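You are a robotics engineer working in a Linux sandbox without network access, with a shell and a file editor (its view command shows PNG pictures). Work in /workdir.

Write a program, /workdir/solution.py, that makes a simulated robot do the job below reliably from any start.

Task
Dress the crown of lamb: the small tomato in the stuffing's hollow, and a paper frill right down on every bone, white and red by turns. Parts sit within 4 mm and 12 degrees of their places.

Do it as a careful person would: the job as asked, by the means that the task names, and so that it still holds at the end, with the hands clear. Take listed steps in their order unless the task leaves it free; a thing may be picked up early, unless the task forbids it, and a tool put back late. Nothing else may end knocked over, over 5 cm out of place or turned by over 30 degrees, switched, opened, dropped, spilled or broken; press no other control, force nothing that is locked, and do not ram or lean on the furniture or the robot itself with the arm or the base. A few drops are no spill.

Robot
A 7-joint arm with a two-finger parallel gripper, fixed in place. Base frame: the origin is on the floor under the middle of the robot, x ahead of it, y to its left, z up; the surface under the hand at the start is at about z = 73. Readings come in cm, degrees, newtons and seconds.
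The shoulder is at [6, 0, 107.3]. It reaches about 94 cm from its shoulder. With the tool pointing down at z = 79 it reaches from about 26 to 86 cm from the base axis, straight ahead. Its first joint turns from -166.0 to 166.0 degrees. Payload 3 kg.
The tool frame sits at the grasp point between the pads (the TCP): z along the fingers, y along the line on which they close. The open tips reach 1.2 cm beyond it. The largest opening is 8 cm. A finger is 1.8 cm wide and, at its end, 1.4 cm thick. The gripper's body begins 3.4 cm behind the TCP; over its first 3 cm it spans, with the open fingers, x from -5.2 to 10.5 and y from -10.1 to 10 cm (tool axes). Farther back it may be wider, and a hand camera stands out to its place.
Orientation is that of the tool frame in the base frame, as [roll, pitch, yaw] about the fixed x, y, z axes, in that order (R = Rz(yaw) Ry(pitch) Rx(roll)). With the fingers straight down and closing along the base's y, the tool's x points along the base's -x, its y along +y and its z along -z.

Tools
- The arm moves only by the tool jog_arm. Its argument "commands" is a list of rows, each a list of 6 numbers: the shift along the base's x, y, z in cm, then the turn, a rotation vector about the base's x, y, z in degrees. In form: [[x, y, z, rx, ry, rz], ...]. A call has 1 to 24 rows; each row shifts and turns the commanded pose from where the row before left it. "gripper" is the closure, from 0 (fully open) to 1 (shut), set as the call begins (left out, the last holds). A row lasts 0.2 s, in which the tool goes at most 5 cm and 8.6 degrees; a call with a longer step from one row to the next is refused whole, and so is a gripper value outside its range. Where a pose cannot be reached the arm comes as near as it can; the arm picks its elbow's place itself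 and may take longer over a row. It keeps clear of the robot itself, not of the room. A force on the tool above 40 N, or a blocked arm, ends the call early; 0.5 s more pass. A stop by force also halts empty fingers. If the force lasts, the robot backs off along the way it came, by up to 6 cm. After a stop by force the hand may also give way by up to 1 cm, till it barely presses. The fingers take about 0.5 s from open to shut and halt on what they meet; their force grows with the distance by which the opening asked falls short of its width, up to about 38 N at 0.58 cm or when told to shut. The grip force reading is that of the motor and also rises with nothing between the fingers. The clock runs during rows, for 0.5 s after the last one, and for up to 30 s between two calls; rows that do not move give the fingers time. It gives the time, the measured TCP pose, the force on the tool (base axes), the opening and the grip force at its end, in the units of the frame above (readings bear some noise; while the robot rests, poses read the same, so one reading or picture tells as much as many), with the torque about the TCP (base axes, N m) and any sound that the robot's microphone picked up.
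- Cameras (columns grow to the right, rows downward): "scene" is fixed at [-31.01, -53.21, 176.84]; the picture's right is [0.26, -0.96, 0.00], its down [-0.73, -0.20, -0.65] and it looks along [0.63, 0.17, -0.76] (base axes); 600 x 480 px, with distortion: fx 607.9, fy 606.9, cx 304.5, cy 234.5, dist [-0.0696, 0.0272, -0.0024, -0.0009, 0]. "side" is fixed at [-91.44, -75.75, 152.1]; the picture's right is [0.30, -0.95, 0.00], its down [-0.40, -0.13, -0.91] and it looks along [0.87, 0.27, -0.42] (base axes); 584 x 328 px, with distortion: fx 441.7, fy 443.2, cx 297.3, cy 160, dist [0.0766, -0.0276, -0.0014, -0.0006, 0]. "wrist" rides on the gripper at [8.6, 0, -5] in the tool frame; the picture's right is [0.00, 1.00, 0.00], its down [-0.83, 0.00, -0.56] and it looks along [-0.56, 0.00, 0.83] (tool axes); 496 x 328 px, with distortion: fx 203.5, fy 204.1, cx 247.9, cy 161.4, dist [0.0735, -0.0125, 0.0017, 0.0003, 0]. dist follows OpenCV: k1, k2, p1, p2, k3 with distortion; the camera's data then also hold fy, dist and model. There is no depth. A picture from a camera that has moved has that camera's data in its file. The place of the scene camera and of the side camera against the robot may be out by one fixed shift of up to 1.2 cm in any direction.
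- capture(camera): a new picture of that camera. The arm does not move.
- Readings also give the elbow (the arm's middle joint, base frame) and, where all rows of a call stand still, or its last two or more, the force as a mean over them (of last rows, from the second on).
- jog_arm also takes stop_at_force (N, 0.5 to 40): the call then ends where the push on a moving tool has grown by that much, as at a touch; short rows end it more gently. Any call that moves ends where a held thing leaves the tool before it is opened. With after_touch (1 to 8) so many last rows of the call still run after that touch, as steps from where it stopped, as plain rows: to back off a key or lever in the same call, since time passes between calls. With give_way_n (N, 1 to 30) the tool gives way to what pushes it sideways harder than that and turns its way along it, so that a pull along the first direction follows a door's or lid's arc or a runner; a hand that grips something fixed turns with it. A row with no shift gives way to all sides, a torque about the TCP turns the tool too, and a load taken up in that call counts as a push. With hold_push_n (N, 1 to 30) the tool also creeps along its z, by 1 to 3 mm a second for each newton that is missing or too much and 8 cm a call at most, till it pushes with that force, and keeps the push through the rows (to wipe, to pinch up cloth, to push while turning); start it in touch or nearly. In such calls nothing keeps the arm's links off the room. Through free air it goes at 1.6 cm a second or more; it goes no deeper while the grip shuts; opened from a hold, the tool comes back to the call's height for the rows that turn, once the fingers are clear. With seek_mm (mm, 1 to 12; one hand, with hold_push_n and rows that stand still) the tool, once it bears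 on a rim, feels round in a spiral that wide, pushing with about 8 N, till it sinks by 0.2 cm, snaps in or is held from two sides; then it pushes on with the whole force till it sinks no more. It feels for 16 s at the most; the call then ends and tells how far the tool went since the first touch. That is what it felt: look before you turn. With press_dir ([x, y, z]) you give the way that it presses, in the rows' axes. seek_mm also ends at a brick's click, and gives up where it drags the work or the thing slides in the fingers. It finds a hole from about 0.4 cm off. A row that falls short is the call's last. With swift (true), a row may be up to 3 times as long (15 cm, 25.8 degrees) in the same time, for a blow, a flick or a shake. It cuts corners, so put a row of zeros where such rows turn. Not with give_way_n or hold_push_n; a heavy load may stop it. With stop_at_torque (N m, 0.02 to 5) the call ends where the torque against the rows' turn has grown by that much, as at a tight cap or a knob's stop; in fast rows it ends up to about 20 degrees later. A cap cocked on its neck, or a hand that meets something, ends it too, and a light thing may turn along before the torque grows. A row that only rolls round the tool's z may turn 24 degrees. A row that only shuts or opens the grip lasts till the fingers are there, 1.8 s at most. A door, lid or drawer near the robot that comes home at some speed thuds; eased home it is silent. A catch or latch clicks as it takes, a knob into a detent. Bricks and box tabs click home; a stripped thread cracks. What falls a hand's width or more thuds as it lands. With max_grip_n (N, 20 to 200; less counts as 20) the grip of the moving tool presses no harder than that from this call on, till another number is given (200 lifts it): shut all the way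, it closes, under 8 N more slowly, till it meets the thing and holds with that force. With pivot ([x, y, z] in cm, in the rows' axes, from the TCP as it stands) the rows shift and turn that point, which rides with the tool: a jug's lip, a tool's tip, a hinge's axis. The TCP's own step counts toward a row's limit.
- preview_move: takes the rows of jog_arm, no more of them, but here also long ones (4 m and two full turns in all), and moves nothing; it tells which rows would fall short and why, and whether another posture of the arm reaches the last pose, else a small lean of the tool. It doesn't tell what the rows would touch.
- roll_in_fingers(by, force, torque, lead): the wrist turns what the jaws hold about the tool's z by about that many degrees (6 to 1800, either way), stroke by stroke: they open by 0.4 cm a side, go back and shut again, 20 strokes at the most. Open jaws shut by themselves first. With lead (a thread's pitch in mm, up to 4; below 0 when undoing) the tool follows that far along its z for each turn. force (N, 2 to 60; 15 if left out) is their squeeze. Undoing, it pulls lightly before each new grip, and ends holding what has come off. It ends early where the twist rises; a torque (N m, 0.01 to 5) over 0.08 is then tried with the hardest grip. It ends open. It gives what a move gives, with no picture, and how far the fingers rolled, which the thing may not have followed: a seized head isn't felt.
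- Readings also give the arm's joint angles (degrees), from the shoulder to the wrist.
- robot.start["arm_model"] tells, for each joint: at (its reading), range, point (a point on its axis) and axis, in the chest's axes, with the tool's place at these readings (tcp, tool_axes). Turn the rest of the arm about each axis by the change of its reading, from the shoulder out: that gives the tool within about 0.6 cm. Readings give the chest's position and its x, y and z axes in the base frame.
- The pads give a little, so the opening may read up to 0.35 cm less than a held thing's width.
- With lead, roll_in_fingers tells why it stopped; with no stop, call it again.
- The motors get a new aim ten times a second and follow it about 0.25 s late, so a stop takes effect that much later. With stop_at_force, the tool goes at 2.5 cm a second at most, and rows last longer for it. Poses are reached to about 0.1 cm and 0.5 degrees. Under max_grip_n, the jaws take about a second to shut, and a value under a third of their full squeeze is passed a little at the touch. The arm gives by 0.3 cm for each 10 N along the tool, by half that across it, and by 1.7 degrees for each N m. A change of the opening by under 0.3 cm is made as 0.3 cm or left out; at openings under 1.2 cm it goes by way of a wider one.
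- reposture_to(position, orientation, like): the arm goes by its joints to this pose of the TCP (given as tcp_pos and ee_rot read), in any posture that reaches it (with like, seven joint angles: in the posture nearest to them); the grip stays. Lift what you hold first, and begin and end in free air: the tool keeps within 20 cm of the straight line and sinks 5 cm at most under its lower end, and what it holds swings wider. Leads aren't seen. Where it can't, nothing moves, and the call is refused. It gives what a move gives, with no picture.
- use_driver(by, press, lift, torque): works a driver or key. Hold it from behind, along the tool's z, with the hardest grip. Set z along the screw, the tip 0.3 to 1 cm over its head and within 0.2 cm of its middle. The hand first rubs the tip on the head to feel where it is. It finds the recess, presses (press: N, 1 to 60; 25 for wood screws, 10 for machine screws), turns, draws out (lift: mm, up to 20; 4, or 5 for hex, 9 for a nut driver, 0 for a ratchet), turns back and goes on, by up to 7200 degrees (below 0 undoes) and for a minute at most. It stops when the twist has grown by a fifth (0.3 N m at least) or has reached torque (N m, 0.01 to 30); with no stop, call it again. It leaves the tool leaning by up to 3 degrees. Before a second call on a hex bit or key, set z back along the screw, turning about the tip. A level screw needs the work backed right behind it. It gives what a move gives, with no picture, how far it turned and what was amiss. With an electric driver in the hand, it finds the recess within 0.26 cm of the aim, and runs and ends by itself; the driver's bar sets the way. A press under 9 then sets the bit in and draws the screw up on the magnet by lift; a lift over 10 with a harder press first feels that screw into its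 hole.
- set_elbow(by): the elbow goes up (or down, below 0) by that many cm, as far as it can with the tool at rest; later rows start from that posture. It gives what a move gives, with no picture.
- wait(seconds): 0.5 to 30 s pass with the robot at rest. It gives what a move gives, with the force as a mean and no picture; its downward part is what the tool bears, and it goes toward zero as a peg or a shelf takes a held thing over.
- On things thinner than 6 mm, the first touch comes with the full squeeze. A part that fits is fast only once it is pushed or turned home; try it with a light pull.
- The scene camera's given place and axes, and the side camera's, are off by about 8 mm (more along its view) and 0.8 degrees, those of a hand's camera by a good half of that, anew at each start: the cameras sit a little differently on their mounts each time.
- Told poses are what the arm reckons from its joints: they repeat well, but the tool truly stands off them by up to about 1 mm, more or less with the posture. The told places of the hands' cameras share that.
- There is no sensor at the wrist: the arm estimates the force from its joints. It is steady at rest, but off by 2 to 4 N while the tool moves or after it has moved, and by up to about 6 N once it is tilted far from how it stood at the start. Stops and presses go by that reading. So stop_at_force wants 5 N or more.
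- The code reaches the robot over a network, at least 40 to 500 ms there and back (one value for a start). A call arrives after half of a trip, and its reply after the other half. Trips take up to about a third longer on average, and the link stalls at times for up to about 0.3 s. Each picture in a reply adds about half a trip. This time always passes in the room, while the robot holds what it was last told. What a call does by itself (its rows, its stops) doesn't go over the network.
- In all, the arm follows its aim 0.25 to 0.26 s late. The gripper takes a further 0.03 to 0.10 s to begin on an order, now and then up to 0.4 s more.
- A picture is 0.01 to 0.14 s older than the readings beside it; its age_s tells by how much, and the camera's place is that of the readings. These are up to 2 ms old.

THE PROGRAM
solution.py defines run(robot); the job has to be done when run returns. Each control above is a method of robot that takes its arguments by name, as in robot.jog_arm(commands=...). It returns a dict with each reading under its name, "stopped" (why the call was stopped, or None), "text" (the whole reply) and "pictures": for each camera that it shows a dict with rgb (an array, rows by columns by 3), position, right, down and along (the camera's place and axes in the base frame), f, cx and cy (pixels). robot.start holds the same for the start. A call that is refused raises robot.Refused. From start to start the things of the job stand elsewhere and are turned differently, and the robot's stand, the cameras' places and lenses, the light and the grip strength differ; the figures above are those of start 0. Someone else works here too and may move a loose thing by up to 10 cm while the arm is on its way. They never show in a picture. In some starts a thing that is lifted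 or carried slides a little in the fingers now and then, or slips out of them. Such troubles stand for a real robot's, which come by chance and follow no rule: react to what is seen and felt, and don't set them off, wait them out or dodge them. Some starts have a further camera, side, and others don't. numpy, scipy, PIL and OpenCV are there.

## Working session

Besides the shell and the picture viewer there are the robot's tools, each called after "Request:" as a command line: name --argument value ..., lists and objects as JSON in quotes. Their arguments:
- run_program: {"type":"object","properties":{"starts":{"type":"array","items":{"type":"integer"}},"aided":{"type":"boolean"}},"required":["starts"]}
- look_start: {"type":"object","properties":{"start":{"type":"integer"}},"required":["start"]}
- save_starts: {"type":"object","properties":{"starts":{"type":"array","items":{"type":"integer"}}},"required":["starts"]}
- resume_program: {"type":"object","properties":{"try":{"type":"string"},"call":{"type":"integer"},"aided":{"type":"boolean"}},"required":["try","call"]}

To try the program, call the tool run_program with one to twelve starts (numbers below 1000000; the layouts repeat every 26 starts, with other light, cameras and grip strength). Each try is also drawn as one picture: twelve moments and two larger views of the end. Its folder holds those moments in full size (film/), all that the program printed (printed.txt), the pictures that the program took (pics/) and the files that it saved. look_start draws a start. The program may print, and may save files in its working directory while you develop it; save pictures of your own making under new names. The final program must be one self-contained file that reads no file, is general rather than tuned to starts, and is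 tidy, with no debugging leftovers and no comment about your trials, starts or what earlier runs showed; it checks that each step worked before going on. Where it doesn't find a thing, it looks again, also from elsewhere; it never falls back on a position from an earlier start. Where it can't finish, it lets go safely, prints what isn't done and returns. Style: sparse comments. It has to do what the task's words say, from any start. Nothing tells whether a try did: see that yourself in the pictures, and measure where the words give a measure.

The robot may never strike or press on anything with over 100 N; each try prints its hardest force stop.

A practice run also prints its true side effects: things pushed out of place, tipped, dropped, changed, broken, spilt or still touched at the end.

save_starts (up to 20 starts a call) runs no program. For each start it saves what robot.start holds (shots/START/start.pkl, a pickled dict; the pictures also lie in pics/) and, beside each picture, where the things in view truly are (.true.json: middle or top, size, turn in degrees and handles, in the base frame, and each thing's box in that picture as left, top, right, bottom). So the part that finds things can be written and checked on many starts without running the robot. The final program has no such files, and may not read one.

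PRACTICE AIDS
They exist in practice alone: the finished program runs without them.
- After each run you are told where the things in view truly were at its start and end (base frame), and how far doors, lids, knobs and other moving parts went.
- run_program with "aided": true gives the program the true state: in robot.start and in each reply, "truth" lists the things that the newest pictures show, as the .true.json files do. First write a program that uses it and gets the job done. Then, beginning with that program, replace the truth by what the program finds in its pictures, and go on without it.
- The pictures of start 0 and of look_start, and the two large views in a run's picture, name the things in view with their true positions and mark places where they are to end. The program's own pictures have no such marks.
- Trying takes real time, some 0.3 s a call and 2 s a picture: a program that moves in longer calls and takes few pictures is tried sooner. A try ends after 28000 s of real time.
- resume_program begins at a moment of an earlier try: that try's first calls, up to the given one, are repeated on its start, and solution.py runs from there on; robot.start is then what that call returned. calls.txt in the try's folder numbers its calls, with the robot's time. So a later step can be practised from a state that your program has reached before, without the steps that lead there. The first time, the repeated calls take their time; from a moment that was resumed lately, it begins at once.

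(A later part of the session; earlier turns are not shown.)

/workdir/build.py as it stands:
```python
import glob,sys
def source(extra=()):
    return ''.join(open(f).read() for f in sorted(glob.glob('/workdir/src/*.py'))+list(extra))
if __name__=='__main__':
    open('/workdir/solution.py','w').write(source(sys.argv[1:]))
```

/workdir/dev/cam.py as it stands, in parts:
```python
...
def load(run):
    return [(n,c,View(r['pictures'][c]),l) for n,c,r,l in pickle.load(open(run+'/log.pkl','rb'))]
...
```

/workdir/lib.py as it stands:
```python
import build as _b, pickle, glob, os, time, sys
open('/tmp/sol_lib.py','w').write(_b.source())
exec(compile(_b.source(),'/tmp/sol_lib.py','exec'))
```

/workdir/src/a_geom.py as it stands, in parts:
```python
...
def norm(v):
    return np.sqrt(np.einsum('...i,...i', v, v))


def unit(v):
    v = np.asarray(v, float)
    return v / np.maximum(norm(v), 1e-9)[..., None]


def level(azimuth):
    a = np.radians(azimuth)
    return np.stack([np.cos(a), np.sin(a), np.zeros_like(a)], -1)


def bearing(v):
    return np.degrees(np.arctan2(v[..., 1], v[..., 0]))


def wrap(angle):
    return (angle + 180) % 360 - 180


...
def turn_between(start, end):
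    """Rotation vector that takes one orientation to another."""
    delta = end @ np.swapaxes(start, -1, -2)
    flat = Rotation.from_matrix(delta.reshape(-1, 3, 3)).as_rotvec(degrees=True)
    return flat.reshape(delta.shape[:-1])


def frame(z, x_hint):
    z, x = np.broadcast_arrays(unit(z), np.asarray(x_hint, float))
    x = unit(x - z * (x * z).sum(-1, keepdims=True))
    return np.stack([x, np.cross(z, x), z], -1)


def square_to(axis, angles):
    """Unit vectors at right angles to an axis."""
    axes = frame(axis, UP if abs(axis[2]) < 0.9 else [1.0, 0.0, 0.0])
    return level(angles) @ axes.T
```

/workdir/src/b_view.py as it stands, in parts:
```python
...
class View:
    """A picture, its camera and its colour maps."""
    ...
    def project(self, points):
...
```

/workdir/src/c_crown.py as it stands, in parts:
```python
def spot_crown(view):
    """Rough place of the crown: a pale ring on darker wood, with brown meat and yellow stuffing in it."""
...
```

```bash
cd /workdir; cat > src/f_chain.py <<'E'


class Chain:
    """Kinematics of the arm, for many postures at once."""

    def __init__(self, start):
        model, chest = start['arm_model'], np.array(start['chest position'], float)
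        self.home = np.array(model['at'], float)
        self.limits = np.array(model['range'], float) + [5, -5]
        self.limits[3, 0] = 36
        self.points = np.array(model['point'], float) + chest
        self.axes = unit(model['axis'])
        self.tcp = np.array(model['tcp'], float) + chest
        self.tool = Rotation.from_matrix(np.array(model['tool_axes'], float).T).as_matrix()
        self.shoulder = self.points[0]
        self.skew = np.cross(np.eye(3), self.axes[:, None])

    def forward(self, joints):
        """Tool place and orientation, and each joint's point and axis."""
        angles = np.radians(joints - self.home)[..., None, None]
        turns = np.eye(3) + np.sin(angles) * self.skew + (1 - np.cos(angles)) * (self.skew @ self.skew)
        total, place = np.eye(3), np.broadcast_to(self.shoulder, (len(joints), 3))
        points, axes = [], []
        for i, after in enumerate([*self.points[1:], self.tcp]):
            total = total @ turns[:, i]
            points.append(place)
            axes.append(total @ self.axes[i])
            place = place + total @ (after - self.points[i])
        return place, total @ self.tool, np.stack(points, 1), np.stack(axes, 1)

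    def inverse(self, places, turns, seed=None):
        """Elbow-up postures for the poses, and whether each pose is reached."""
        joints = self.guess(places, turns) if seed is None else np.array(np.broadcast_to(seed, (len(places), 7)))
        busy, reached = np.arange(len(places)), np.zeros(len(places), bool)
        for _ in range(30):
            q = joints[busy]
            place, tool, points, axes = self.forward(q)
            error = np.hstack([places[busy] - place, 20 * np.radians(turn_between(tool, turns[busy]))])
            done = norm(error) < 0.03
            reached[busy[done]] = True
            jacobian = np.concatenate([np.cross(axes, place[:, None] - points), 20 * axes], 2)
            normal = jacobian @ np.swapaxes(jacobian, 1, 2) + 1.5 * np.eye(7)
            pull = jacobian @ error[..., None]
            normal[:, 2, 2] += 400
            pull[:, 2, 0] -= 400 * np.radians(q[:, 2])
            step = np.degrees(np.linalg.solve(normal, pull)[..., 0])
            step *= np.minimum(1, 25 / np.maximum(abs(step).max(1, keepdims=True), 1e-9))
            busy = busy[~done]
            joints[busy] = np.clip((q + step)[~done], *self.limits.T)
            if not len(busy):
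                break
        return joints, reached

    def guess(self, places, turns):
        heading = bearing(places - self.shoulder)
        roll = bearing(np.stack([turns[:, 1, 1] - turns[:, 0, 0], -turns[:, 1, 0] - turns[:, 0, 1]], -1))
        joints = np.tile([0.0, 30, 0, 100, 0, 50, 0], (len(places), 1))
        joints[:, 0], joints[:, 6] = heading, wrap(heading - roll + 45) - 45
        return joints

    def balls(self, joints):
        """The wrist, forearm and elbow as balls: centres and radii."""
        place, tool, points, axes = self.forward(joints)
        wrist, along, across = points[:, 5], axes[:, 4], axes[:, 5]
        elbow, neck = points[:, 3], place - 21 * tool[..., 2]
        balls = [(wrist - across, 5.6), (wrist + 7.3 * across, 6.0), (wrist + 7.5 * across - 7 * along, 5.2),
                 (wrist + 6 * across - 13 * along, 5.5), (wrist + 2 * across - 19 * along, 6.2),
                 (wrist - 26 * along, 6.5), (elbow, 11.0), (neck, 5.0), ((neck + wrist) / 2, 5.2),
                 (neck - 4.5 * tool[..., 2], 5.4)]
        return np.stack([b[0] for b in balls], 1), np.array([b[1] for b in balls])
E
cat > t6.py <<'E'
from lib import *
import re
st=pickle.load(open('shots/9/start.pkl','rb')); ch=Chain(st)
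for run in('004_start9','005_start9','006_start9'):
  for n,c,r,l in pickle.load(open(f'runs/{run}/log.pkl','rb')):
    q=np.array([l['joint angles']]); p,R,_,_=ch.forward(q); Rm=Rotation.from_euler('xyz',l['ee_rot'],degrees=True).as_matrix()
    qi,ok=ch.inverse(np.array([l['tcp_pos']]),Rm[None])
    if run!='005_start9' and n[:2]!='in' and n[:2]!='af': print((p[0]-l['tcp_pos']).round(2),turn_between(R[0],Rm).round(1),q[0],qi[0].round(0),ok)
ims=[]
for s in (0,3,5,10,11,16):
    st=pickle.load(open(f'shots/{s}/start.pkl','rb')); ch=Chain(st)
    v=View(st['pictures']['scene']); im=v.rgb[:,:,::-1].copy()
    C,r=ch.balls(np.array([st['joint angles']]))
    for c,rr in zip(C[0],r):
        u=v.project(c+rr*square_to(unit(c-v.at),np.arange(0,360,15))); cv2.polylines(im,[u.astype(np.int32)],True,(0,200,0))
    ims.append(cv2.resize(im[:300,:400],None,fx=1.5,fy=1.5))
cv2.imwrite('v/a.png',np.vstack([np.hstack(ims[:3]),np.hstack(ims[3:])]))
E
python3 t6.py
```

```text
[-0.04  0.    0.01] [ 0.   0.1 -0. ] [  9.5 -17.9 -12.8 139.3  -4.6  58.3  -0.4] [ -4. -17.   0. 139.  -0.  58.  -4.] [ True]
[ 0.02 -0.    0.06] [ 0.   0.1 -0. ] [ 10.1   7.3 -13.4 127.2   2.3  45.7  -4.9] [ -3.   7.   0. 127.  -0.  46.  -3.] [ True]
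[-0.07 -0.07 -0.07] [ 0.1 -0.1 -0. ] [  9.1  17.1 -12.5 118.7   5.1  44.8  -6.6] [ -3.  17.  -0. 119.  -0.  45.  -3.] [ True]
[-0.03  0.04 -0.07] [-0. -0. -0.] [ 14.6  16.4 -18.1 118.5   7.   46.1  37.3] [ -3.  16.  -0. 119.  -0.  46.  42.] [ True]
[ 0.01 -0.04  0.02] [ 0.   0.  -0.1] [ 19.8  17.  -23.6 118.4   9.2  46.2  80.9] [ -3.  16.  -0. 119.  -0.  46.  87.] [ True]
[0.01 0.04 0.04] [-0.   0.  -0.1] [  2.5  15.8  -5.5 118.3   1.8  46.  -48.9] [ -3.  16.  -0. 118.  -0.  46. -47.] [ True]
[0.   0.02 0.03] [ 0. -0.  0.] [ -3.2  15.7   0.3 118.3   0.   46.1 -92.9] [ -3.  16.   0. 118.   0.  46. -93.] [ True]
[-0.   -0.02  0.05] [-0. -0.  0.] [  7.9  16.8 -11.  111.6   7.5  30.2  -7.8] [ -3.  17.   0. 112.   2.  30.  -4.] [ True]
[-0.01 -0.08 -0.08] [ 0.1 -0.1  0.1] [ 24.3  12.3  -4.  120.1   0.9  47.6  20. ] [ 20.  12.   0. 120.  -0.  48.  21.] [ True]
[-0.01  0.03 -0.  ] [-0. -0. -0.] [ 25.   23.7  -2.7 120.4   1.6  35.8  21.3] [ 22.  24.  -0. 120.  -0.  36.  23.] [ True]
[-0.01  0.03 -0.  ] [-0. -0. -0.] [ 25.   23.7  -2.7 120.4   1.6  35.8  21.3] [ 22.  24.  -0. 120.  -0.  36.  23.] [ True]
[-0.01  0.03 -0.  ] [-0. -0. -0.] [ 25.   23.7  -2.7 120.4   1.6  35.8  21.3] [ 22.  24.  -0. 120.  -0.  36.  23.] [ True]
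[ 0.01  0.01 -0.02] [ 0.  -0.1  0. ] [ 19.2   1.8 -21.8 149.2   7.2  13.2 -99.3] [ -3.   2.   0. 149.   5.  13. -98.] [ True]
[ 0.03 -0.01  0.01] [-0.   0.1 -0.1] [ 13.1  10.5  -5.1 131.9 -25.5  34.4  -1.1] [  8.  10.  -0. 132. -27.  35.  -0.] [ True]
[-0.02 -0.06 -0.03] [0.  0.  0.1] [ -2.3  12.5 -12.2 128.6  29.9  38.6  -7.2] [-14.  12.  -0. 129.  26.  38.  -5.] [ True]
[0.02 0.03 0.02] [-0.1  0.   0.1] [14.9 30.  -8.2 98.6 -9.7 61.6 42.5] [  8.  30.  -0.  98. -14.  62.  45.] [ True]
[-0.04  0.   -0.01] [-0. -0.  0.] [-14.   32.4   1.5  94.1  11.8  64.8 -48.8] [-13.  32.   0.  94.  13.  65. -49.] [ True]
[-0.02 -0.03 -0.02] [ 0.  -0.1  0. ] [ -9.1  43.4   9.8  74.9  -7.   78.5 -88.7] [ -2.  43.  -0.  75.  -0.  78. -92.] [ True]
[-0.05  0.01 -0.01] [-0. -0.  0.] [ -3.3   4.8   0.3 126.6  -0.4  48.5  -3.1] [ -3.   5.   0. 127.  -0.  48.  -3.] [ True]
[-0.05  0.01 -0.01] [-0. -0.  0.] [ -3.3   4.8   0.3 126.6  -0.4  48.5  -3.1] [ -3.   5.   0. 127.  -0.  48.  -3.] [ True]
```

View /workdir/v/a.png

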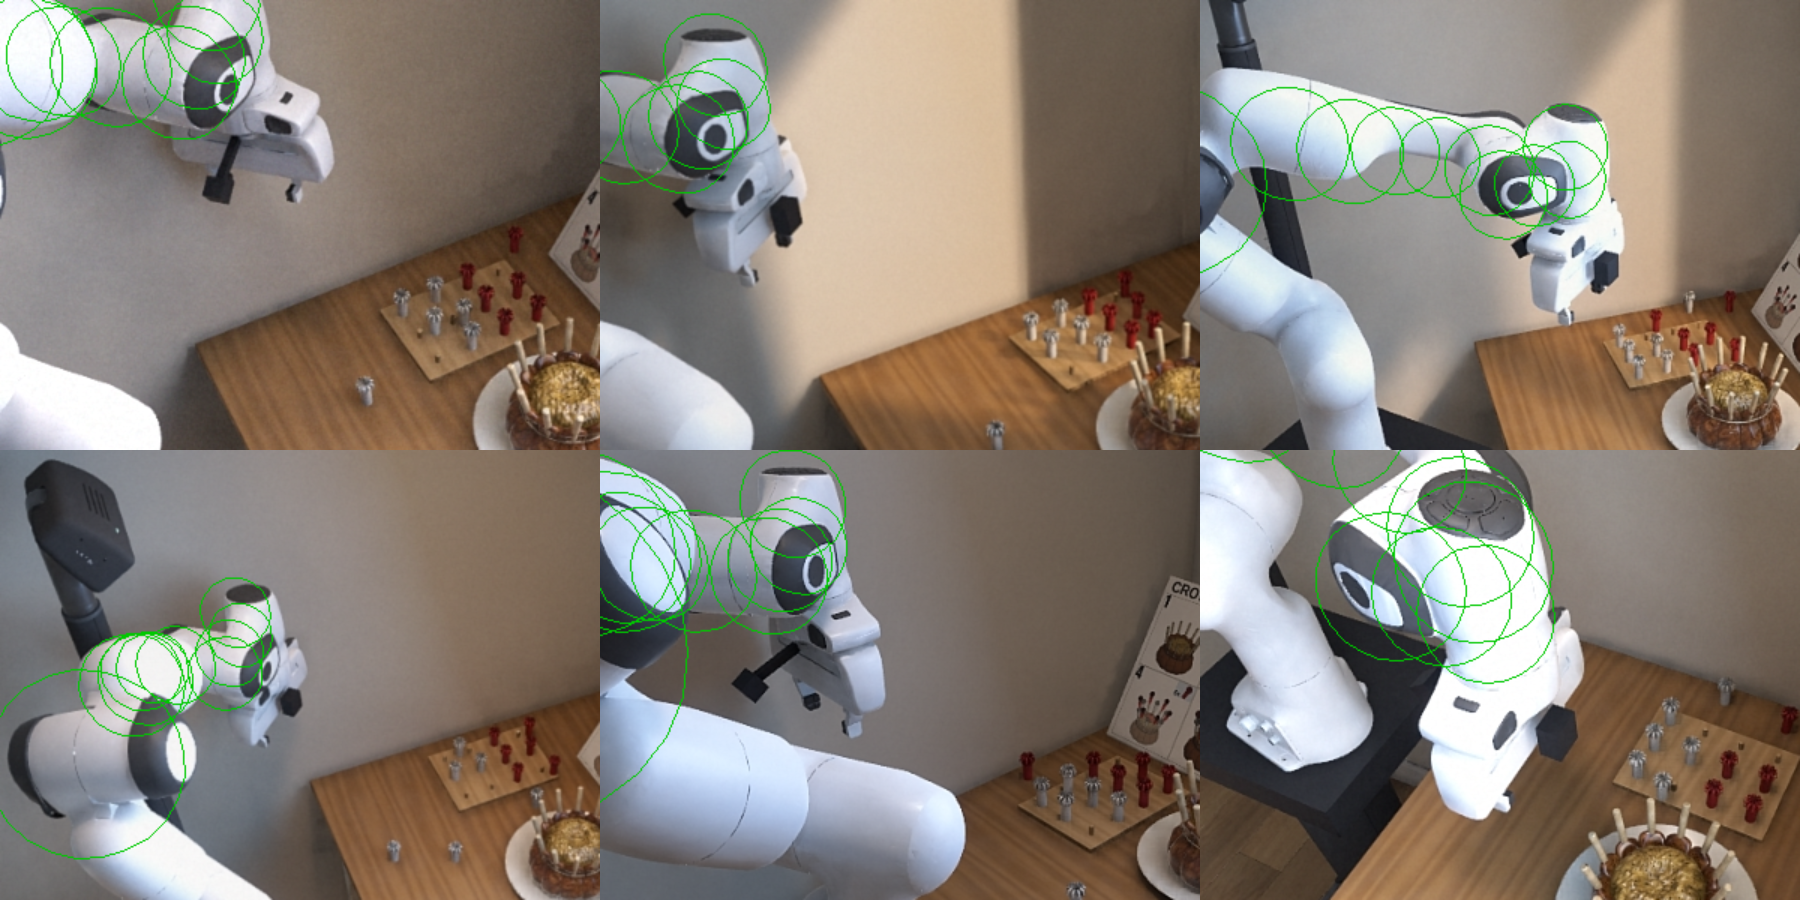

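```bash
cd /workdir; cat > dev/collect.py <<'E'

import pickle
def pose(r): return np.array(r['tcp_pos'],float), Rotation.from_euler('xyz',r['ee_rot'],degrees=True).as_matrix()
class Dev:
    def __init__(s,robot):
        s.r=robot; s.last=robot.start; s.ch=Chain(robot.start); s.log=[]
    def go(s,p,R,**kw):
        q,ok=s.ch.inverse(np.array([p],float),R[None])
        if not ok[0]: print('unreachable',p); return False
        p0,R0=pose(s.last); q0,_=s.ch.inverse(p0[None],R0[None],np.array(s.last['joint angles']))
        for n in range(1,200):
            P,T,_,_=s.ch.forward(q0+(q-q0)*np.linspace(0,1,n+1)[:,None])
            P[0],T[0],P[-1],T[-1]=p0,R0,p,R
            rows=np.hstack([np.diff(P,axis=0),turn_between(T[:-1],T[1:])])
            if norm(rows[:,:3]).max()<4 and norm(rows[:,3:]).max()<8: break
        rows=rows.tolist()+[[0]*6]
        for i in range(0,len(rows),24): s.last=s.r.jog_arm(commands=rows[i:i+24],**kw)
        a,b=pose(s.last); print('go',(a-p).round(2),turn_between(b,R).round(1),s.last['joint angles'],q[0].round(0),s.last['stopped'])
        return True
    def snap(s,name,cam='wrist'):
        r=s.r.capture(camera=cam); s.log.append((name,cam,r,s.last)); return r
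def run(robot):
    a=Dev(robot)
    C,sc=spot_crown(View(robot.start['pictures']['scene'])); az=bearing(C-a.ch.shoulder)
    a.go(C+32*UP,frame(-UP,-level(az))); r=a.snap('hub')
    c=[t for t in r['truth']+robot.start['truth'] if 'lamb' in t['name']]
    for k,yaw in enumerate((-90,0,90,180)):
        a.go(C+24*UP-level(az+yaw)*0,frame(-UP+.2*level(az+yaw)*(1 if k%2 else -1),-level(az+yaw))); r=a.snap('ring')
        c+=[t for t in r['truth'] if 'lamb' in t['name']]
    c=c[0]; C=np.r_[c['centre'][:2],73]; X=level(c['yaw']+90.); Y=np.cross(UP,X)
    def look(x,y,h,yaw,tilt,name):
        d=level(c['yaw']+90.+yaw); R=frame(-UP-np.tan(np.radians(tilt))*d,-d)
        if a.go(C+x*X+y*Y+h*UP-R@[8.6,0,-5],R): a.snap(name)
    look(8,24,26,180,30,'top'); look(-6,24,26,180,30,'top'); look(-17,17,26,180,20,'top')
    look(-2,14,26,90,5,'side'); look(-18,24,21,0,0,'low'); look(-8,24,19,0,0,'low')
    a.go(C+30*UP-15*X,frame(-UP,-X)); a.snap('end','scene')
    pickle.dump((robot.start,a.log),open('log.pkl','wb'))
E
python3 build.py dev/collect.py
```

```text
(no output)
```

Request:
run_program --starts '[7,12]' --aided true

```text
start 7: the program ran to its end; ended at 47 s after 24 calls; force stops 0; side effects: none; picture: runs/009_start7/film.png
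truly, at the start (base frame, cm): paper frill middle [64.8, 37.6, 76.4], turned 90.0 degrees; paper frill middle [76.4, 37.6, 76.4], turned 90.0 degrees; paper frill middle [64.8, 32.0, 76.4], turned 90.0 degrees; paper frill middle [76.4, 32.0, 76.4], turned 90.0 degrees; paper frill middle [52.5, 19.9, 75.4], turned -125.0 degrees; paper frill middle [76.4, 26.4, 76.4], turned 90.0 degrees; paper frill middle [70.5, 44.2, 75.4], turned 113.0 degrees; paper frill middle [81.4, 45.2, 75.4], turned 1.0 degrees; paper frill middle [70.6, 32.0, 76.4], turned 90.0 degrees; paper frill middle [88.0, 31.6, 75.4], turned 10.0 degrees; paper frill middle [70.6, 26.4, 76.4], turned 90.0 degrees; paper frill middle [82.2, 26.4, 76.4], turned 90.0 degrees; small tomato middle [73.5, -13.7, 74.8], turned 96.0 degrees
truly, at the end (base frame, cm): paper frill middle [64.8, 37.6, 76.4], turned 90.0 degrees; paper frill middle [76.4, 37.6, 76.4], turned 90.0 degrees; paper frill middle [64.8, 32.0, 76.4], turned 90.0 degrees; paper frill middle [76.4, 32.0, 76.4], turned 90.0 degrees; paper frill middle [52.5, 19.9, 75.4], turned -125.0 degrees; paper frill middle [76.4, 26.4, 76.4], turned 90.0 degrees; paper frill middle [70.5, 44.2, 75.4], turned 113.0 degrees; paper frill middle [81.4, 45.2, 75.4], turned 1.0 degrees; paper frill middle [70.6, 32.0, 76.4], turned 90.0 degrees; paper frill middle [88.0, 31.6, 75.4], turned 10.0 degrees; paper frill middle [70.6, 26.4, 76.4], turned 90.0 degrees; paper frill middle [82.2, 26.4, 76.4], turned 90.0 degrees; small tomato middle [73.5, -13.7, 74.8], turned 96.0 degrees; lamb crown roast middle [74.5, 7.0, 80.5], turned -90.0 degrees; serving platter middle [74.5, 7.0, 74.0], turned 90.0 degrees; drip cup middle [63.7, -21.1, 74.8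], turned 90.0 degrees
go [ 0.   -0.04  0.03] [-0.1  0.1  0.1] [22.4, 26.6, -20.8, 86.5, 10.0, 68.6, -5.7] [ 6. 25.  0. 87. -0. 68.  0.] None
go [-0.03  0.04 -0.05] [ 0.1 -0.1  0. ] [25.7, 32.8, -27.7, 91.0, 29.1, 63.4, 71.9] [ 3. 30. -0. 92. 13. 59. 81.] None
go [-0.02 -0.03 -0.03] [-0.1 -0.2 -0.1] [22.6, 25.5, -18.6, 103.5, 11.9, 41.6, -7.6] [  6.  24.  -0. 104.  -0.  41.   0.] None
go [0.06 0.   0.02] [-0.2 -0.1 -0.1] [15.6, 30.0, -8.8, 91.9, -7.8, 59.1, -83.9] [  8.  30.   0.  92. -13.  59. -81.] None
go [-0.06  0.    0.  ] [-0.3  0.3  0.1] [-2.1, 37.0, 10.6, 78.4, -6.0, 76.2, -176.7] [   6.   37.    0.   78.   -0.   76. -180.] None
go [ 0.06 -0.06  0.01] [0.2 0.  0. ] [25.1, 42.2, -2.1, 90.2, -28.5, 22.3, -132.0] [  23.   42.   -0.   90.  -31.   23. -131.] None
go [ 0.05  0.08 -0.01] [ 0.1 -0.1  0.2] [38.1, 24.9, -11.8, 119.1, -42.7, 13.4, -111.5] [  26.   24.    0.  118.  -53.   16. -105.] None
go [-0.04 -0.01 -0.02] [-0.1  0.2 -0.3] [31.3, 4.8, -5.3, 144.8, -34.2, 14.4, -122.2] [  26.    5.    0.  145.  -35.   15. -121.] None
go [ 0.02  0.01 -0.01] [-0.  -0.   0.2] [32.1, 41.6, -10.2, 78.0, 2.5, 63.0, -66.6] [ 25.  41.  -0.  78.  -5.  63. -63.] None
go [ 0.03 -0.06  0.08] [0.  0.1 0.2] [48.2, 35.0, -23.4, 99.3, 17.5, 49.2, 17.3] [ 28.  33.  -0. 100.  -0.  48.  28.] None
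go [-0.03  0.04 -0.07] [-0.1  0.1 -0.4] [38.6, 53.7, -21.8, 69.6, 20.2, 60.3, 14.6] [24. 51. -0. 70. -0. 59. 24.] None
go [ 0.    0.   -0.03] [ 0.   0.1 -0. ] [42.1, 1.3, -34.8, 123.6, 0.9, 55.2, 6.8] [  7.   1.  -0. 124.   0.  55.   7.] None

start 12: the program ran to its end; ended at 39 s after 24 calls; force stops 0; side effects: none; picture: runs/009_start12/film.png
truly, at the start (base frame, cm): paper frill middle [54.0, 36.7, 76.4], turned 107.0 degrees; paper frill middle [65.0, 40.2, 76.4], turned 107.0 degrees; paper frill middle [35.5, 20.7, 75.4], turned -30.0 degrees; paper frill middle [66.7, 34.8, 76.4], turned 107.0 degrees; paper frill middle [57.3, 26.1, 76.4], turned 107.0 degrees; paper frill middle [68.4, 29.5, 76.4], turned 107.0 degrees; paper frill middle [59.5, 38.5, 76.4], turned 107.0 degrees; paper frill middle [75.0, 47.4, 74.1], turned -119.0 degrees; paper frill middle [61.2, 33.1, 76.4], turned 107.0 degrees; paper frill middle [72.2, 36.6, 76.4], turned 107.0 degrees; paper frill middle [65.3, 23.2, 74.1], turned -138.0 degrees; paper frill middle [73.9, 31.2, 76.4], turned 107.0 degrees; small tomato middle [51.5, -11.6, 74.8], turned 83.0 degrees; lamb crown roast middle [64.5, 7.0, 80.5], turned -90.0 degrees; serving platter middle [64.5, 7.0, 74.0], turned 90.0 degrees; frill board middle [63.9, 34.0, 74.3], turned -73.0 degrees
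truly, at the end (base frame, cm): paper frill middle [54.0, 36.7, 76.4], turned 107.0 degrees; paper frill middle [65.0, 40.2, 76.4], turned 107.0 degrees; paper frill middle [35.5, 20.7, 75.4], turned -30.0 degrees; paper frill middle [66.7, 34.8, 76.4], turned 107.0 degrees; paper frill middle [57.3, 26.1, 76.4], turned 107.0 degrees; paper frill middle [68.4, 29.5, 76.4], turned 107.0 degrees; paper frill middle [59.5, 38.5, 76.4], turned 107.0 degrees; paper frill middle [75.0, 47.4, 74.1], turned -119.0 degrees; paper frill middle [61.2, 33.1, 76.4], turned 107.0 degrees; paper frill middle [72.2, 36.6, 76.4], turned 107.0 degrees; paper frill middle [65.3, 23.2, 74.1], turned -138.0 degrees; paper frill middle [73.9, 31.2, 76.4], turned 107.0 degrees; small tomato middle [51.5, -11.6, 74.8], turned 83.0 degrees; lamb crown roast middle [64.5, 7.0, 80.5], turned -90.0 degrees; serving platter middle [64.5, 7.0, 74.0], turned 90.0 degrees; drip cup middle [53.7, -21.1, 74.8], turned 90.0 degrees
go [ 0.05  0.03 -0.03] [-0.1 -0.   0.1] [12.9, 7.6, -4.4, 112.1, 0.8, 60.4, -0.5] [  9.   8.  -0. 112.   0.  60.  -0.] None
go [-0.05 -0.01  0.04] [0.1 0.  0. ] [14.9, 13.5, -9.2, 116.7, 17.1, 51.8, 76.4] [  6.  13.   0. 117.  15.  51.  78.] None
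go [-0.05  0.01  0.02] [-0.1 -0.2 -0.2] [11.1, 9.0, -2.4, 126.4, 0.8, 33.5, -0.8] [  9.   9.   0. 127.   0.  33.  -0.] None
go [-0.02 -0.04  0.  ] [-0.3 -0.  -0.3] [7.0, 13.3, 4.4, 116.9, -15.5, 51.2, -77.7] [ 11.  13.  -0. 117. -15.  51. -78.] None
go [ 0.09  0.02 -0.03] [-0.1  0.1  0.3] [-6.4, 19.5, 16.5, 106.7, -5.6, 65.9, -175.9] [   9.   19.   -0.  107.    0.   66. -180.] None
go [-0.1  -0.01 -0.02] [-0.   0.2 -0.1] [23.0, 29.0, 2.4, 111.2, -49.1, 17.8, -110.8] [  25.   29.    0.  111.  -46.   17. -113.] None
go [-0.   -0.01  0.01] [ 0.1 -0.2  0.2] [32.3, 13.8, -1.5, 133.0, -64.4, 16.3, -88.8] [ 31.  14.   0. 133. -66.  16. -88.] None
go [ 0.03  0.02 -0.02] [-0.1  0.1  0.1] [30.0, -7.0, 1.5, 158.5, -43.0, 14.9, -108.0] [  32.   -7.    0.  158.  -43.   15. -108.] None
go [0.02 0.01 0.08] [ 0.1  0.1 -0.4] [30.8, 24.9, -2.8, 104.7, -4.3, 52.7, -59.5] [ 28.  25.   0. 105.  -6.  53. -58.] None
go [-0.02  0.01 -0.04] [0.1 0.2 0.4] [44.5, 20.5, -12.3, 120.7, 6.4, 39.3, 28.4] [ 32.  20.  -0. 121.   0.  39.  32.] None
go [-0.02 -0.02 -0.04] [-0.1 -0.  -0.3] [39.1, 35.3, -12.8, 99.8, 10.4, 46.0, 21.0] [ 28.  35.   0. 100.   0.  46.  28.] None
go [ 0.01 -0.02 -0.01] [-0.1 -0.2  0.2] [32.5, -16.7, -22.9, 141.8, -7.8, 54.1, 15.4] [  9. -15.  -0. 142.   0.  53.   9.] None
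```

```bash
cd /workdir; ls runs
```

```text
003_start23
004_start9
005_start9
006_start9
007_start23
009_start12
009_start7
```

Request:
run_program --starts '[0,1,2,3,4,5,6,8,9,10,11,13]' --aided true

```text
start 0: the program ran to its end; ended at 33 s after 22 calls; force stops 0; side effects: none; picture: runs/010_start0/film.png
truly, at the start (base frame, cm): paper frill middle [58.3, -19.2, 76.4], turned 45.0 degrees; paper frill middle [66.5, -27.4, 76.4], turned 45.0 degrees; paper frill middle [55.9, -25.1, 76.4], turned -147.0 degrees; paper frill middle [62.5, -31.4, 76.4], turned 45.0 degrees; paper frill middle [41.2, -19.1, 75.4], turned 36.0 degrees; paper frill middle [58.5, -35.4, 76.4], turned 45.0 degrees; paper frill middle [62.4, -23.3, 76.4], turned 45.0 degrees; paper frill middle [77.9, -32.6, 75.4], turned 125.0 degrees; paper frill middle [58.8, -28.9, 76.4], turned -11.0 degrees; paper frill middle [66.6, -35.5, 76.4], turned 45.0 degrees; paper frill middle [54.4, -31.3, 76.4], turned 45.0 degrees; paper frill middle [62.6, -39.5, 76.4], turned 45.0 degrees; small tomato middle [21.6, -42.4, 74.8], turned 56.0 degrees; frill board middle [60.5, -29.3, 74.3], turned -135.0 degrees
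truly, at the end (base frame, cm): paper frill middle [58.3, -19.2, 76.4], turned 45.0 degrees; paper frill middle [66.5, -27.4, 76.4], turned 45.0 degrees; paper frill middle [55.9, -25.1, 76.4], turned -147.0 degrees; paper frill middle [62.5, -31.4, 76.4], turned 45.0 degrees; paper frill middle [41.2, -19.1, 75.4], turned 36.0 degrees; paper frill middle [58.5, -35.4, 76.4], turned 45.0 degrees; paper frill middle [62.4, -23.3, 76.4], turned 45.0 degrees; paper frill middle [77.9, -32.6, 75.4], turned 125.0 degrees; paper frill middle [58.8, -28.9, 76.4], turned -11.0 degrees; paper frill middle [66.6, -35.5, 76.4], turned 45.0 degrees; paper frill middle [54.4, -31.3, 76.4], turned 45.0 degrees; paper frill middle [62.6, -39.5, 76.4], turned 45.0 degrees; small tomato middle [21.6, -42.4, 74.8], turned 56.0 degrees; lamb crown roast middle [43.5, -47.7, 80.5], turned -135.0 degrees; serving platter middle [43.5, -47.7, 74.0], turned 45.0 degrees; drip cup middle [16.0, -60.0, 74.8], turned 45.0 degrees
go [-0.03  0.01 -0.01] [ 0.   0.1 -0.1] [-29.9, 13.7, -23.9, 105.1, 6.4, 62.3, -4.3] [-52.  13.  -0. 105.   0.  62.   0.] None
go [ 0.01 -0.02 -0.02] [-0.3 -0.2 -0.1] [-26.5, 21.2, -30.7, 108.7, 26.4, 57.0, 71.0] [-55.  18.  -0. 110.  14.  53.  79.] None
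go [ 0.08  0.04 -0.04] [-0.3  0.1  0. ] [-30.2, 14.8, -22.2, 119.6, 9.7, 35.9, -6.5] [-52.  14.  -0. 120.  -0.  35.  -0.] None
go [-0.05 -0.04  0.03] [ 0.1 -0.  -0. ] [-36.4, 18.5, -14.0, 110.1, -8.8, 52.5, -82.3] [-49.  18.   0. 110. -14.  53. -79.] None
go [ 0.02 -0.01 -0.02] [-0.1 -0.1 -0. ] [-52.6, 24.0, 0.8, 98.8, -0.3, 68.8, -179.8] [ -52.   24.   -0.   99.   -0.   68. -180.] None
go [ 0.06  0.05 -0.03] [ 0.1 -0.1  0.2] [-25.6, 24.8, -7.8, 121.4, -36.3, 5.9, -131.3] [ -34.   25.   -0.  120.  -46.    8. -125.] None
go [-0.11 -0.05 -0.01] [ 0.   0.1 -0.2] [2.5, 10.9, -36.5, 141.7, -72.1, -0.1, -94.8] [-33.   9.  -0. 140. -80.   6. -90.] None
unreachable [ 38.9948418  -19.15321124  91.36016366]
go [0.04 0.07 0.07] [-0.2 -0.1 -0.2] [-9.0, 20.6, -21.7, 113.9, 3.7, 48.4, -77.2] [-30.  19.  -0. 114.  -6.  48. -70.] None
go [ 0.05  0.   -0.03] [-0.  -0.3  0.1] [5.3, 16.5, -31.5, 129.7, 14.0, 37.1, 8.7] [-27.  14.  -0. 130.  -0.  36.  18.] None
go [-0.09 -0.01 -0.03] [0.2 0.1 0.1] [-2.6, 32.8, -28.9, 108.7, 22.0, 43.8, 1.5] [-30.  29.  -0. 109.  -0.  42.  15.] None
go [ 0.05 -0.06  0.07] [-0.1  0.   0. ] [-10.3, -16.6, -42.4, 138.4, -13.5, 55.0, 1.3] [-54. -12.  -0. 139.  -0.  53.  -9.] None

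start 1: the program ran to its end; ended at 36 s after 24 calls; force stops 0; side effects: none; picture: runs/010_start1/film.png
truly, at the start (base frame, cm): paper frill middle [22.8, 61.8, 76.4], turned 135.0 degrees; paper frill middle [34.0, 72.3, 76.4], turned 120.0 degrees; paper frill middle [26.7, 57.8, 76.4], turned 135.0 degrees; paper frill middle [34.9, 66.0, 76.4], turned 135.0 degrees; paper frill middle [28.0, 42.7, 75.4], turned 3.0 degrees; paper frill middle [38.9, 62.1, 76.4], turned 135.0 degrees; paper frill middle [26.9, 65.9, 76.4], turned 135.0 degrees; paper frill middle [40.3, 79.0, 75.4], turned -40.0 degrees; paper frill middle [30.8, 61.9, 76.4], turned 135.0 degrees; paper frill middle [46.8, 71.2, 75.4], turned 126.0 degrees; paper frill middle [35.8, 53.7, 75.4], turned 35.0 degrees; paper frill middle [44.1, 66.8, 76.4], turned 151.0 degrees; small tomato middle [67.1, 35.4, 74.8], turned 162.0 degrees; lamb crown roast middle [51.3, 47.0, 80.5], turned -45.0 degrees; frill board middle [32.9, 64.0, 74.3], turned -45.0 degrees; serving platter middle [51.3, 47.0, 74.0], turned 135.0 degrees
truly, at the end (base frame, cm): paper frill middle [22.8, 61.8, 76.4], turned 135.0 degrees; paper frill middle [34.0, 72.3, 76.4], turned 120.0 degrees; paper frill middle [26.7, 57.8, 76.4], turned 135.0 degrees; paper frill middle [34.9, 66.0, 76.4], turned 135.0 degrees; paper frill middle [28.0, 42.7, 75.4], turned 3.0 degrees; paper frill middle [38.9, 62.1, 76.4], turned 135.0 degrees; paper frill middle [26.9, 65.9, 76.4], turned 135.0 degrees; paper frill middle [40.3, 79.0, 75.4], turned -40.0 degrees; paper frill middle [30.8, 61.9, 76.4], turned 135.0 degrees; paper frill middle [46.8, 71.2, 75.4], turned 126.0 degrees; paper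 frill middle [35.8, 53.7, 75.4], turned 35.0 degrees; paper frill middle [44.1, 66.8, 76.4], turned 151.0 degrees; small tomato middle [67.1, 35.4, 74.8], turned 162.0 degrees; lamb crown roast middle [51.3, 47.0, 80.5], turned -45.0 degrees; serving platter middle [51.3, 47.0, 74.0], turned 135.0 degrees; drip cup middle [63.5, 19.5, 74.8], turned 135.0 degrees
go [ 0.01 -0.03 -0.03] [ 0.1 -0.1 -0.2] [51.8, 19.2, -4.3, 95.8, 1.5, 65.1, -1.1] [48. 19. -0. 96. -0. 65.  0.] None
go [ 0.    0.07 -0.01] [0.1 0.1 0.2] [57.6, 24.8, -13.7, 100.4, 20.1, 57.7, 76.0] [ 46.  24.  -0. 101.  14.  56.  80.] None
go [-0.02 -0.05  0.07] [-0.3 -0.  -0. ] [50.8, 18.9, -2.9, 112.1, 1.7, 37.6, -1.2] [ 48.  19.  -0. 112.  -0.  38.   0.] None
go [ 0.03  0.03 -0.04] [0.2 0.2 0.1] [45.9, 24.3, 5.4, 100.6, -16.6, 56.9, -77.8] [ 51.  24.   0. 101. -14.  56. -80.] None
go [-0.06 -0.03  0.01] [-0.1 -0.2 -0.2] [31.0, 32.0, 21.3, 88.6, -10.9, 73.2, -173.6] [  48.   30.    0.   89.   -0.   72. -180.] None
go [-0.08 -0.03  0.02] [ 0.1 -0.2 -0. ] [56.4, 34.7, 8.3, 103.1, -44.7, 18.6, -123.2] [  64.   34.    0.  104.  -36.   16. -128.] None
go [ 0.04  0.03 -0.07] [-0.4 -0.1 -0. ] [66.2, 18.0, -0.3, 128.2, -63.2, 11.3, -98.8] [  66.   18.    0.  128.  -62.   12. -100.] None
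go [ 0.02 -0.04  0.06] [0.3 0.3 0.3] [58.2, -2.7, 7.0, 154.7, -36.9, 11.6, -124.4] [  65.   -3.    0.  155.  -37.   11. -125.] None
go [-0.01 -0.02 -0.06] [-0.1  0.1 -0. ] [64.3, 31.1, 2.3, 95.1, -7.2, 55.8, -64.6] [ 66.  31.   0.  95.  -6.  56. -66.] None
go [ 0.02 -0.    0.  ] [ 0.1  0.1 -0.2] [80.0, 25.0, -11.2, 113.2, 6.6, 42.5, 19.7] [ 69.  24.  -0. 113.  -0.  42.  24.] None
go [ 0.08 -0.02  0.  ] [-0.1  0.1  0.2] [73.9, 41.2, -9.8, 88.8, 8.3, 50.6, 16.5] [66. 41. -0. 89. -0. 50. 21.] None
go [-0.02  0.03  0.01] [ 0.1 -0.1 -0.3] [62.6, -5.0, -15.9, 130.5, -1.7, 54.5, 2.4] [ 46.  -5.   0. 131.  -0.  54.   1.] None

start 2: the program ran to its end; ended at 34 s after 24 calls; force stops 0; side effects: none; picture: runs/010_start2/film.png
truly, at the start (base frame, cm): paper frill middle [26.3, 65.3, 76.4], turned 135.0 degrees; paper frill middle [34.5, 73.5, 76.4], turned 135.0 degrees; paper frill middle [30.3, 61.4, 76.4], turned 135.0 degrees; paper frill middle [38.5, 69.6, 76.4], turned 135.0 degrees; paper frill middle [31.4, 50.8, 75.4], turned -174.0 degrees; paper frill middle [42.4, 65.6, 76.4], turned 135.0 degrees; paper frill middle [30.4, 69.4, 76.4], turned 135.0 degrees; paper frill middle [33.2, 80.7, 75.4], turned 161.0 degrees; paper frill middle [35.6, 66.2, 76.4], turned 4.0 degrees; paper frill middle [42.6, 73.7, 76.4], turned 135.0 degrees; paper frill middle [37.1, 58.0, 76.4], turned 85.0 degrees; paper frill middle [46.5, 69.7, 76.4], turned 135.0 degrees; small tomato middle [43.6, 31.0, 74.8], turned 37.0 degrees; drip cup middle [67.0, 23.0, 74.8], turned 135.0 degrees; drip cup middle [72.1, 18.0, 74.8], turned 135.0 degrees; drip cup middle [77.1, 13.0, 74.8], turned 135.0 degrees
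truly, at the end (base frame, cm): paper frill middle [26.3, 65.3, 76.4], turned 135.0 degrees; paper frill middle [34.5, 73.5, 76.4], turned 135.0 degrees; paper frill middle [30.3, 61.4, 76.4], turned 135.0 degrees; paper frill middle [38.5, 69.6, 76.4], turned 135.0 degrees; paper frill middle [31.4, 50.8, 75.4], turned -174.0 degrees; paper frill middle [42.4, 65.6, 76.4], turned 135.0 degrees; paper frill middle [30.4, 69.4, 76.4], turned 135.0 degrees; paper frill middle [33.2, 80.7, 75.4], turned 161.0 degrees; paper frill middle [35.6, 66.2, 76.4], turned 4.0 degrees; paper frill middle [42.6, 73.7, 76.4], turned 135.0 degrees; paper frill middle [37.1, 58.0, 76.4], turned 85.0 degrees; paper frill middle [46.5, 69.7, 76.4], turned 135.0 degrees; small tomato middle [43.6, 31.0, 74.8], turned 37.0 degrees; lamb crown roast middle [54.8, 50.6, 80.5], turned -45.0 degrees; serving platter middle [54.8, 50.6, 74.0], turned 135.0 degrees; drip cup middle [67.0, 23.0, 74.8], turned 135.0 degrees
go [-0.05 -0.03  0.02] [ 0.2 -0.1  0.2] [32.8, 28.0, 17.4, 83.8, -8.7, 69.7, 5.0] [46. 27.  0. 84. -0. 69. -0.] None
go [ 0.06  0.11 -0.01] [ 0.   0.1 -0.3] [38.3, 31.6, 6.9, 89.3, 8.8, 60.0, 83.1] [44. 31. -0. 89. 13. 60. 81.] None
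go [ 0.01 -0.04  0.01] [-0.1 -0.   0.1] [31.0, 26.5, 17.1, 101.7, -11.1, 41.9, 7.0] [ 46.  26.   0. 102.  -0.  41.  -0.] None
go [0.03 0.   0.02] [ 0.1  0.1 -0. ] [27.7, 34.2, 26.7, 88.4, -29.2, 64.4, -72.2] [ 49.  31.   0.  89. -13.  60. -81.] None
go [ 0.    0.01 -0.06] [-0.  0. -0.] [18.0, 46.8, 42.8, 73.5, -28.6, 82.3, -165.7] [  46.   39.    0.   75.   -0.   78. -180.] None
go [-0.05  0.01  0.06] [ 0.2 -0.1 -0.1] [38.9, 46.7, 31.0, 88.8, -61.0, 31.4, -120.5] [  64.   41.   -0.   92.  -28.   20. -137.] None
go [-0.02  0.02 -0.03] [-0.1 -0.2  0.1] [38.0, 27.1, 29.0, 118.1, -70.5, 21.8, -100.3] [  65.   23.    0.  121.  -53.   12. -110.] None
go [ 0.08 -0.03  0.02] [-0.2  0.6  0. ] [21.5, 5.4, 40.9, 145.8, -43.0, 14.1, -122.9] [  64.    4.    0.  147.  -32.   12. -131.] None
go [-0.04 -0.05  0.02] [-0.4 -0.1  0.1] [44.7, 43.1, 27.6, 79.8, -25.5, 64.5, -57.2] [ 65.  40.   0.  80.  -5.  62. -67.] None
go [-0.03  0.04 -0.02] [ 0.1  0.2 -0.1] [53.8, 32.4, 15.4, 101.6, -11.4, 47.4, 29.6] [ 68.  31.  -0. 102.  -0.  47.  23.] None
go [-0.01 -0.02 -0.07] [ 0.1 -0.1 -0.2] [55.4, 51.3, 13.5, 71.5, -12.2, 58.8, 25.1] [65. 50.  0. 72. -0. 58. 20.] None
go [0.05 0.04 0.08] [-0.2 -0.1  0.3] [32.7, 3.4, 13.7, 120.7, -0.7, 55.9, 2.1] [ 46.   3.   0. 121.  -0.  56.   1.] None

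start 3: the program ran to its end; ended at 39 s after 24 calls; force stops 0; side effects: none; picture: runs/010_start3/film.png
truly, at the start (base frame, cm): paper frill middle [27.4, 60.2, 76.4], turned 139.0 degrees; paper frill middle [35.1, 68.9, 76.4], turned 139.0 degrees; paper frill middle [31.6, 56.5, 76.4], turned 139.0 degrees; paper frill middle [39.3, 65.2, 76.4], turned 139.0 degrees; paper frill middle [28.9, 35.3, 75.4], turned 101.0 degrees; paper frill middle [43.5, 61.5, 76.4], turned 139.0 degrees; paper frill middle [31.2, 64.5, 76.4], turned 139.0 degrees; paper frill middle [40.0, 75.3, 76.4], turned 112.0 degrees; paper frill middle [35.5, 60.8, 76.4], turned 139.0 degrees; paper frill middle [43.1, 69.6, 76.4], turned 139.0 degrees; paper frill middle [39.7, 57.1, 76.4], turned 139.0 degrees; paper frill middle [46.5, 64.9, 76.4], turned -20.0 degrees; small tomato middle [50.3, 22.1, 74.8], turned 126.0 degrees
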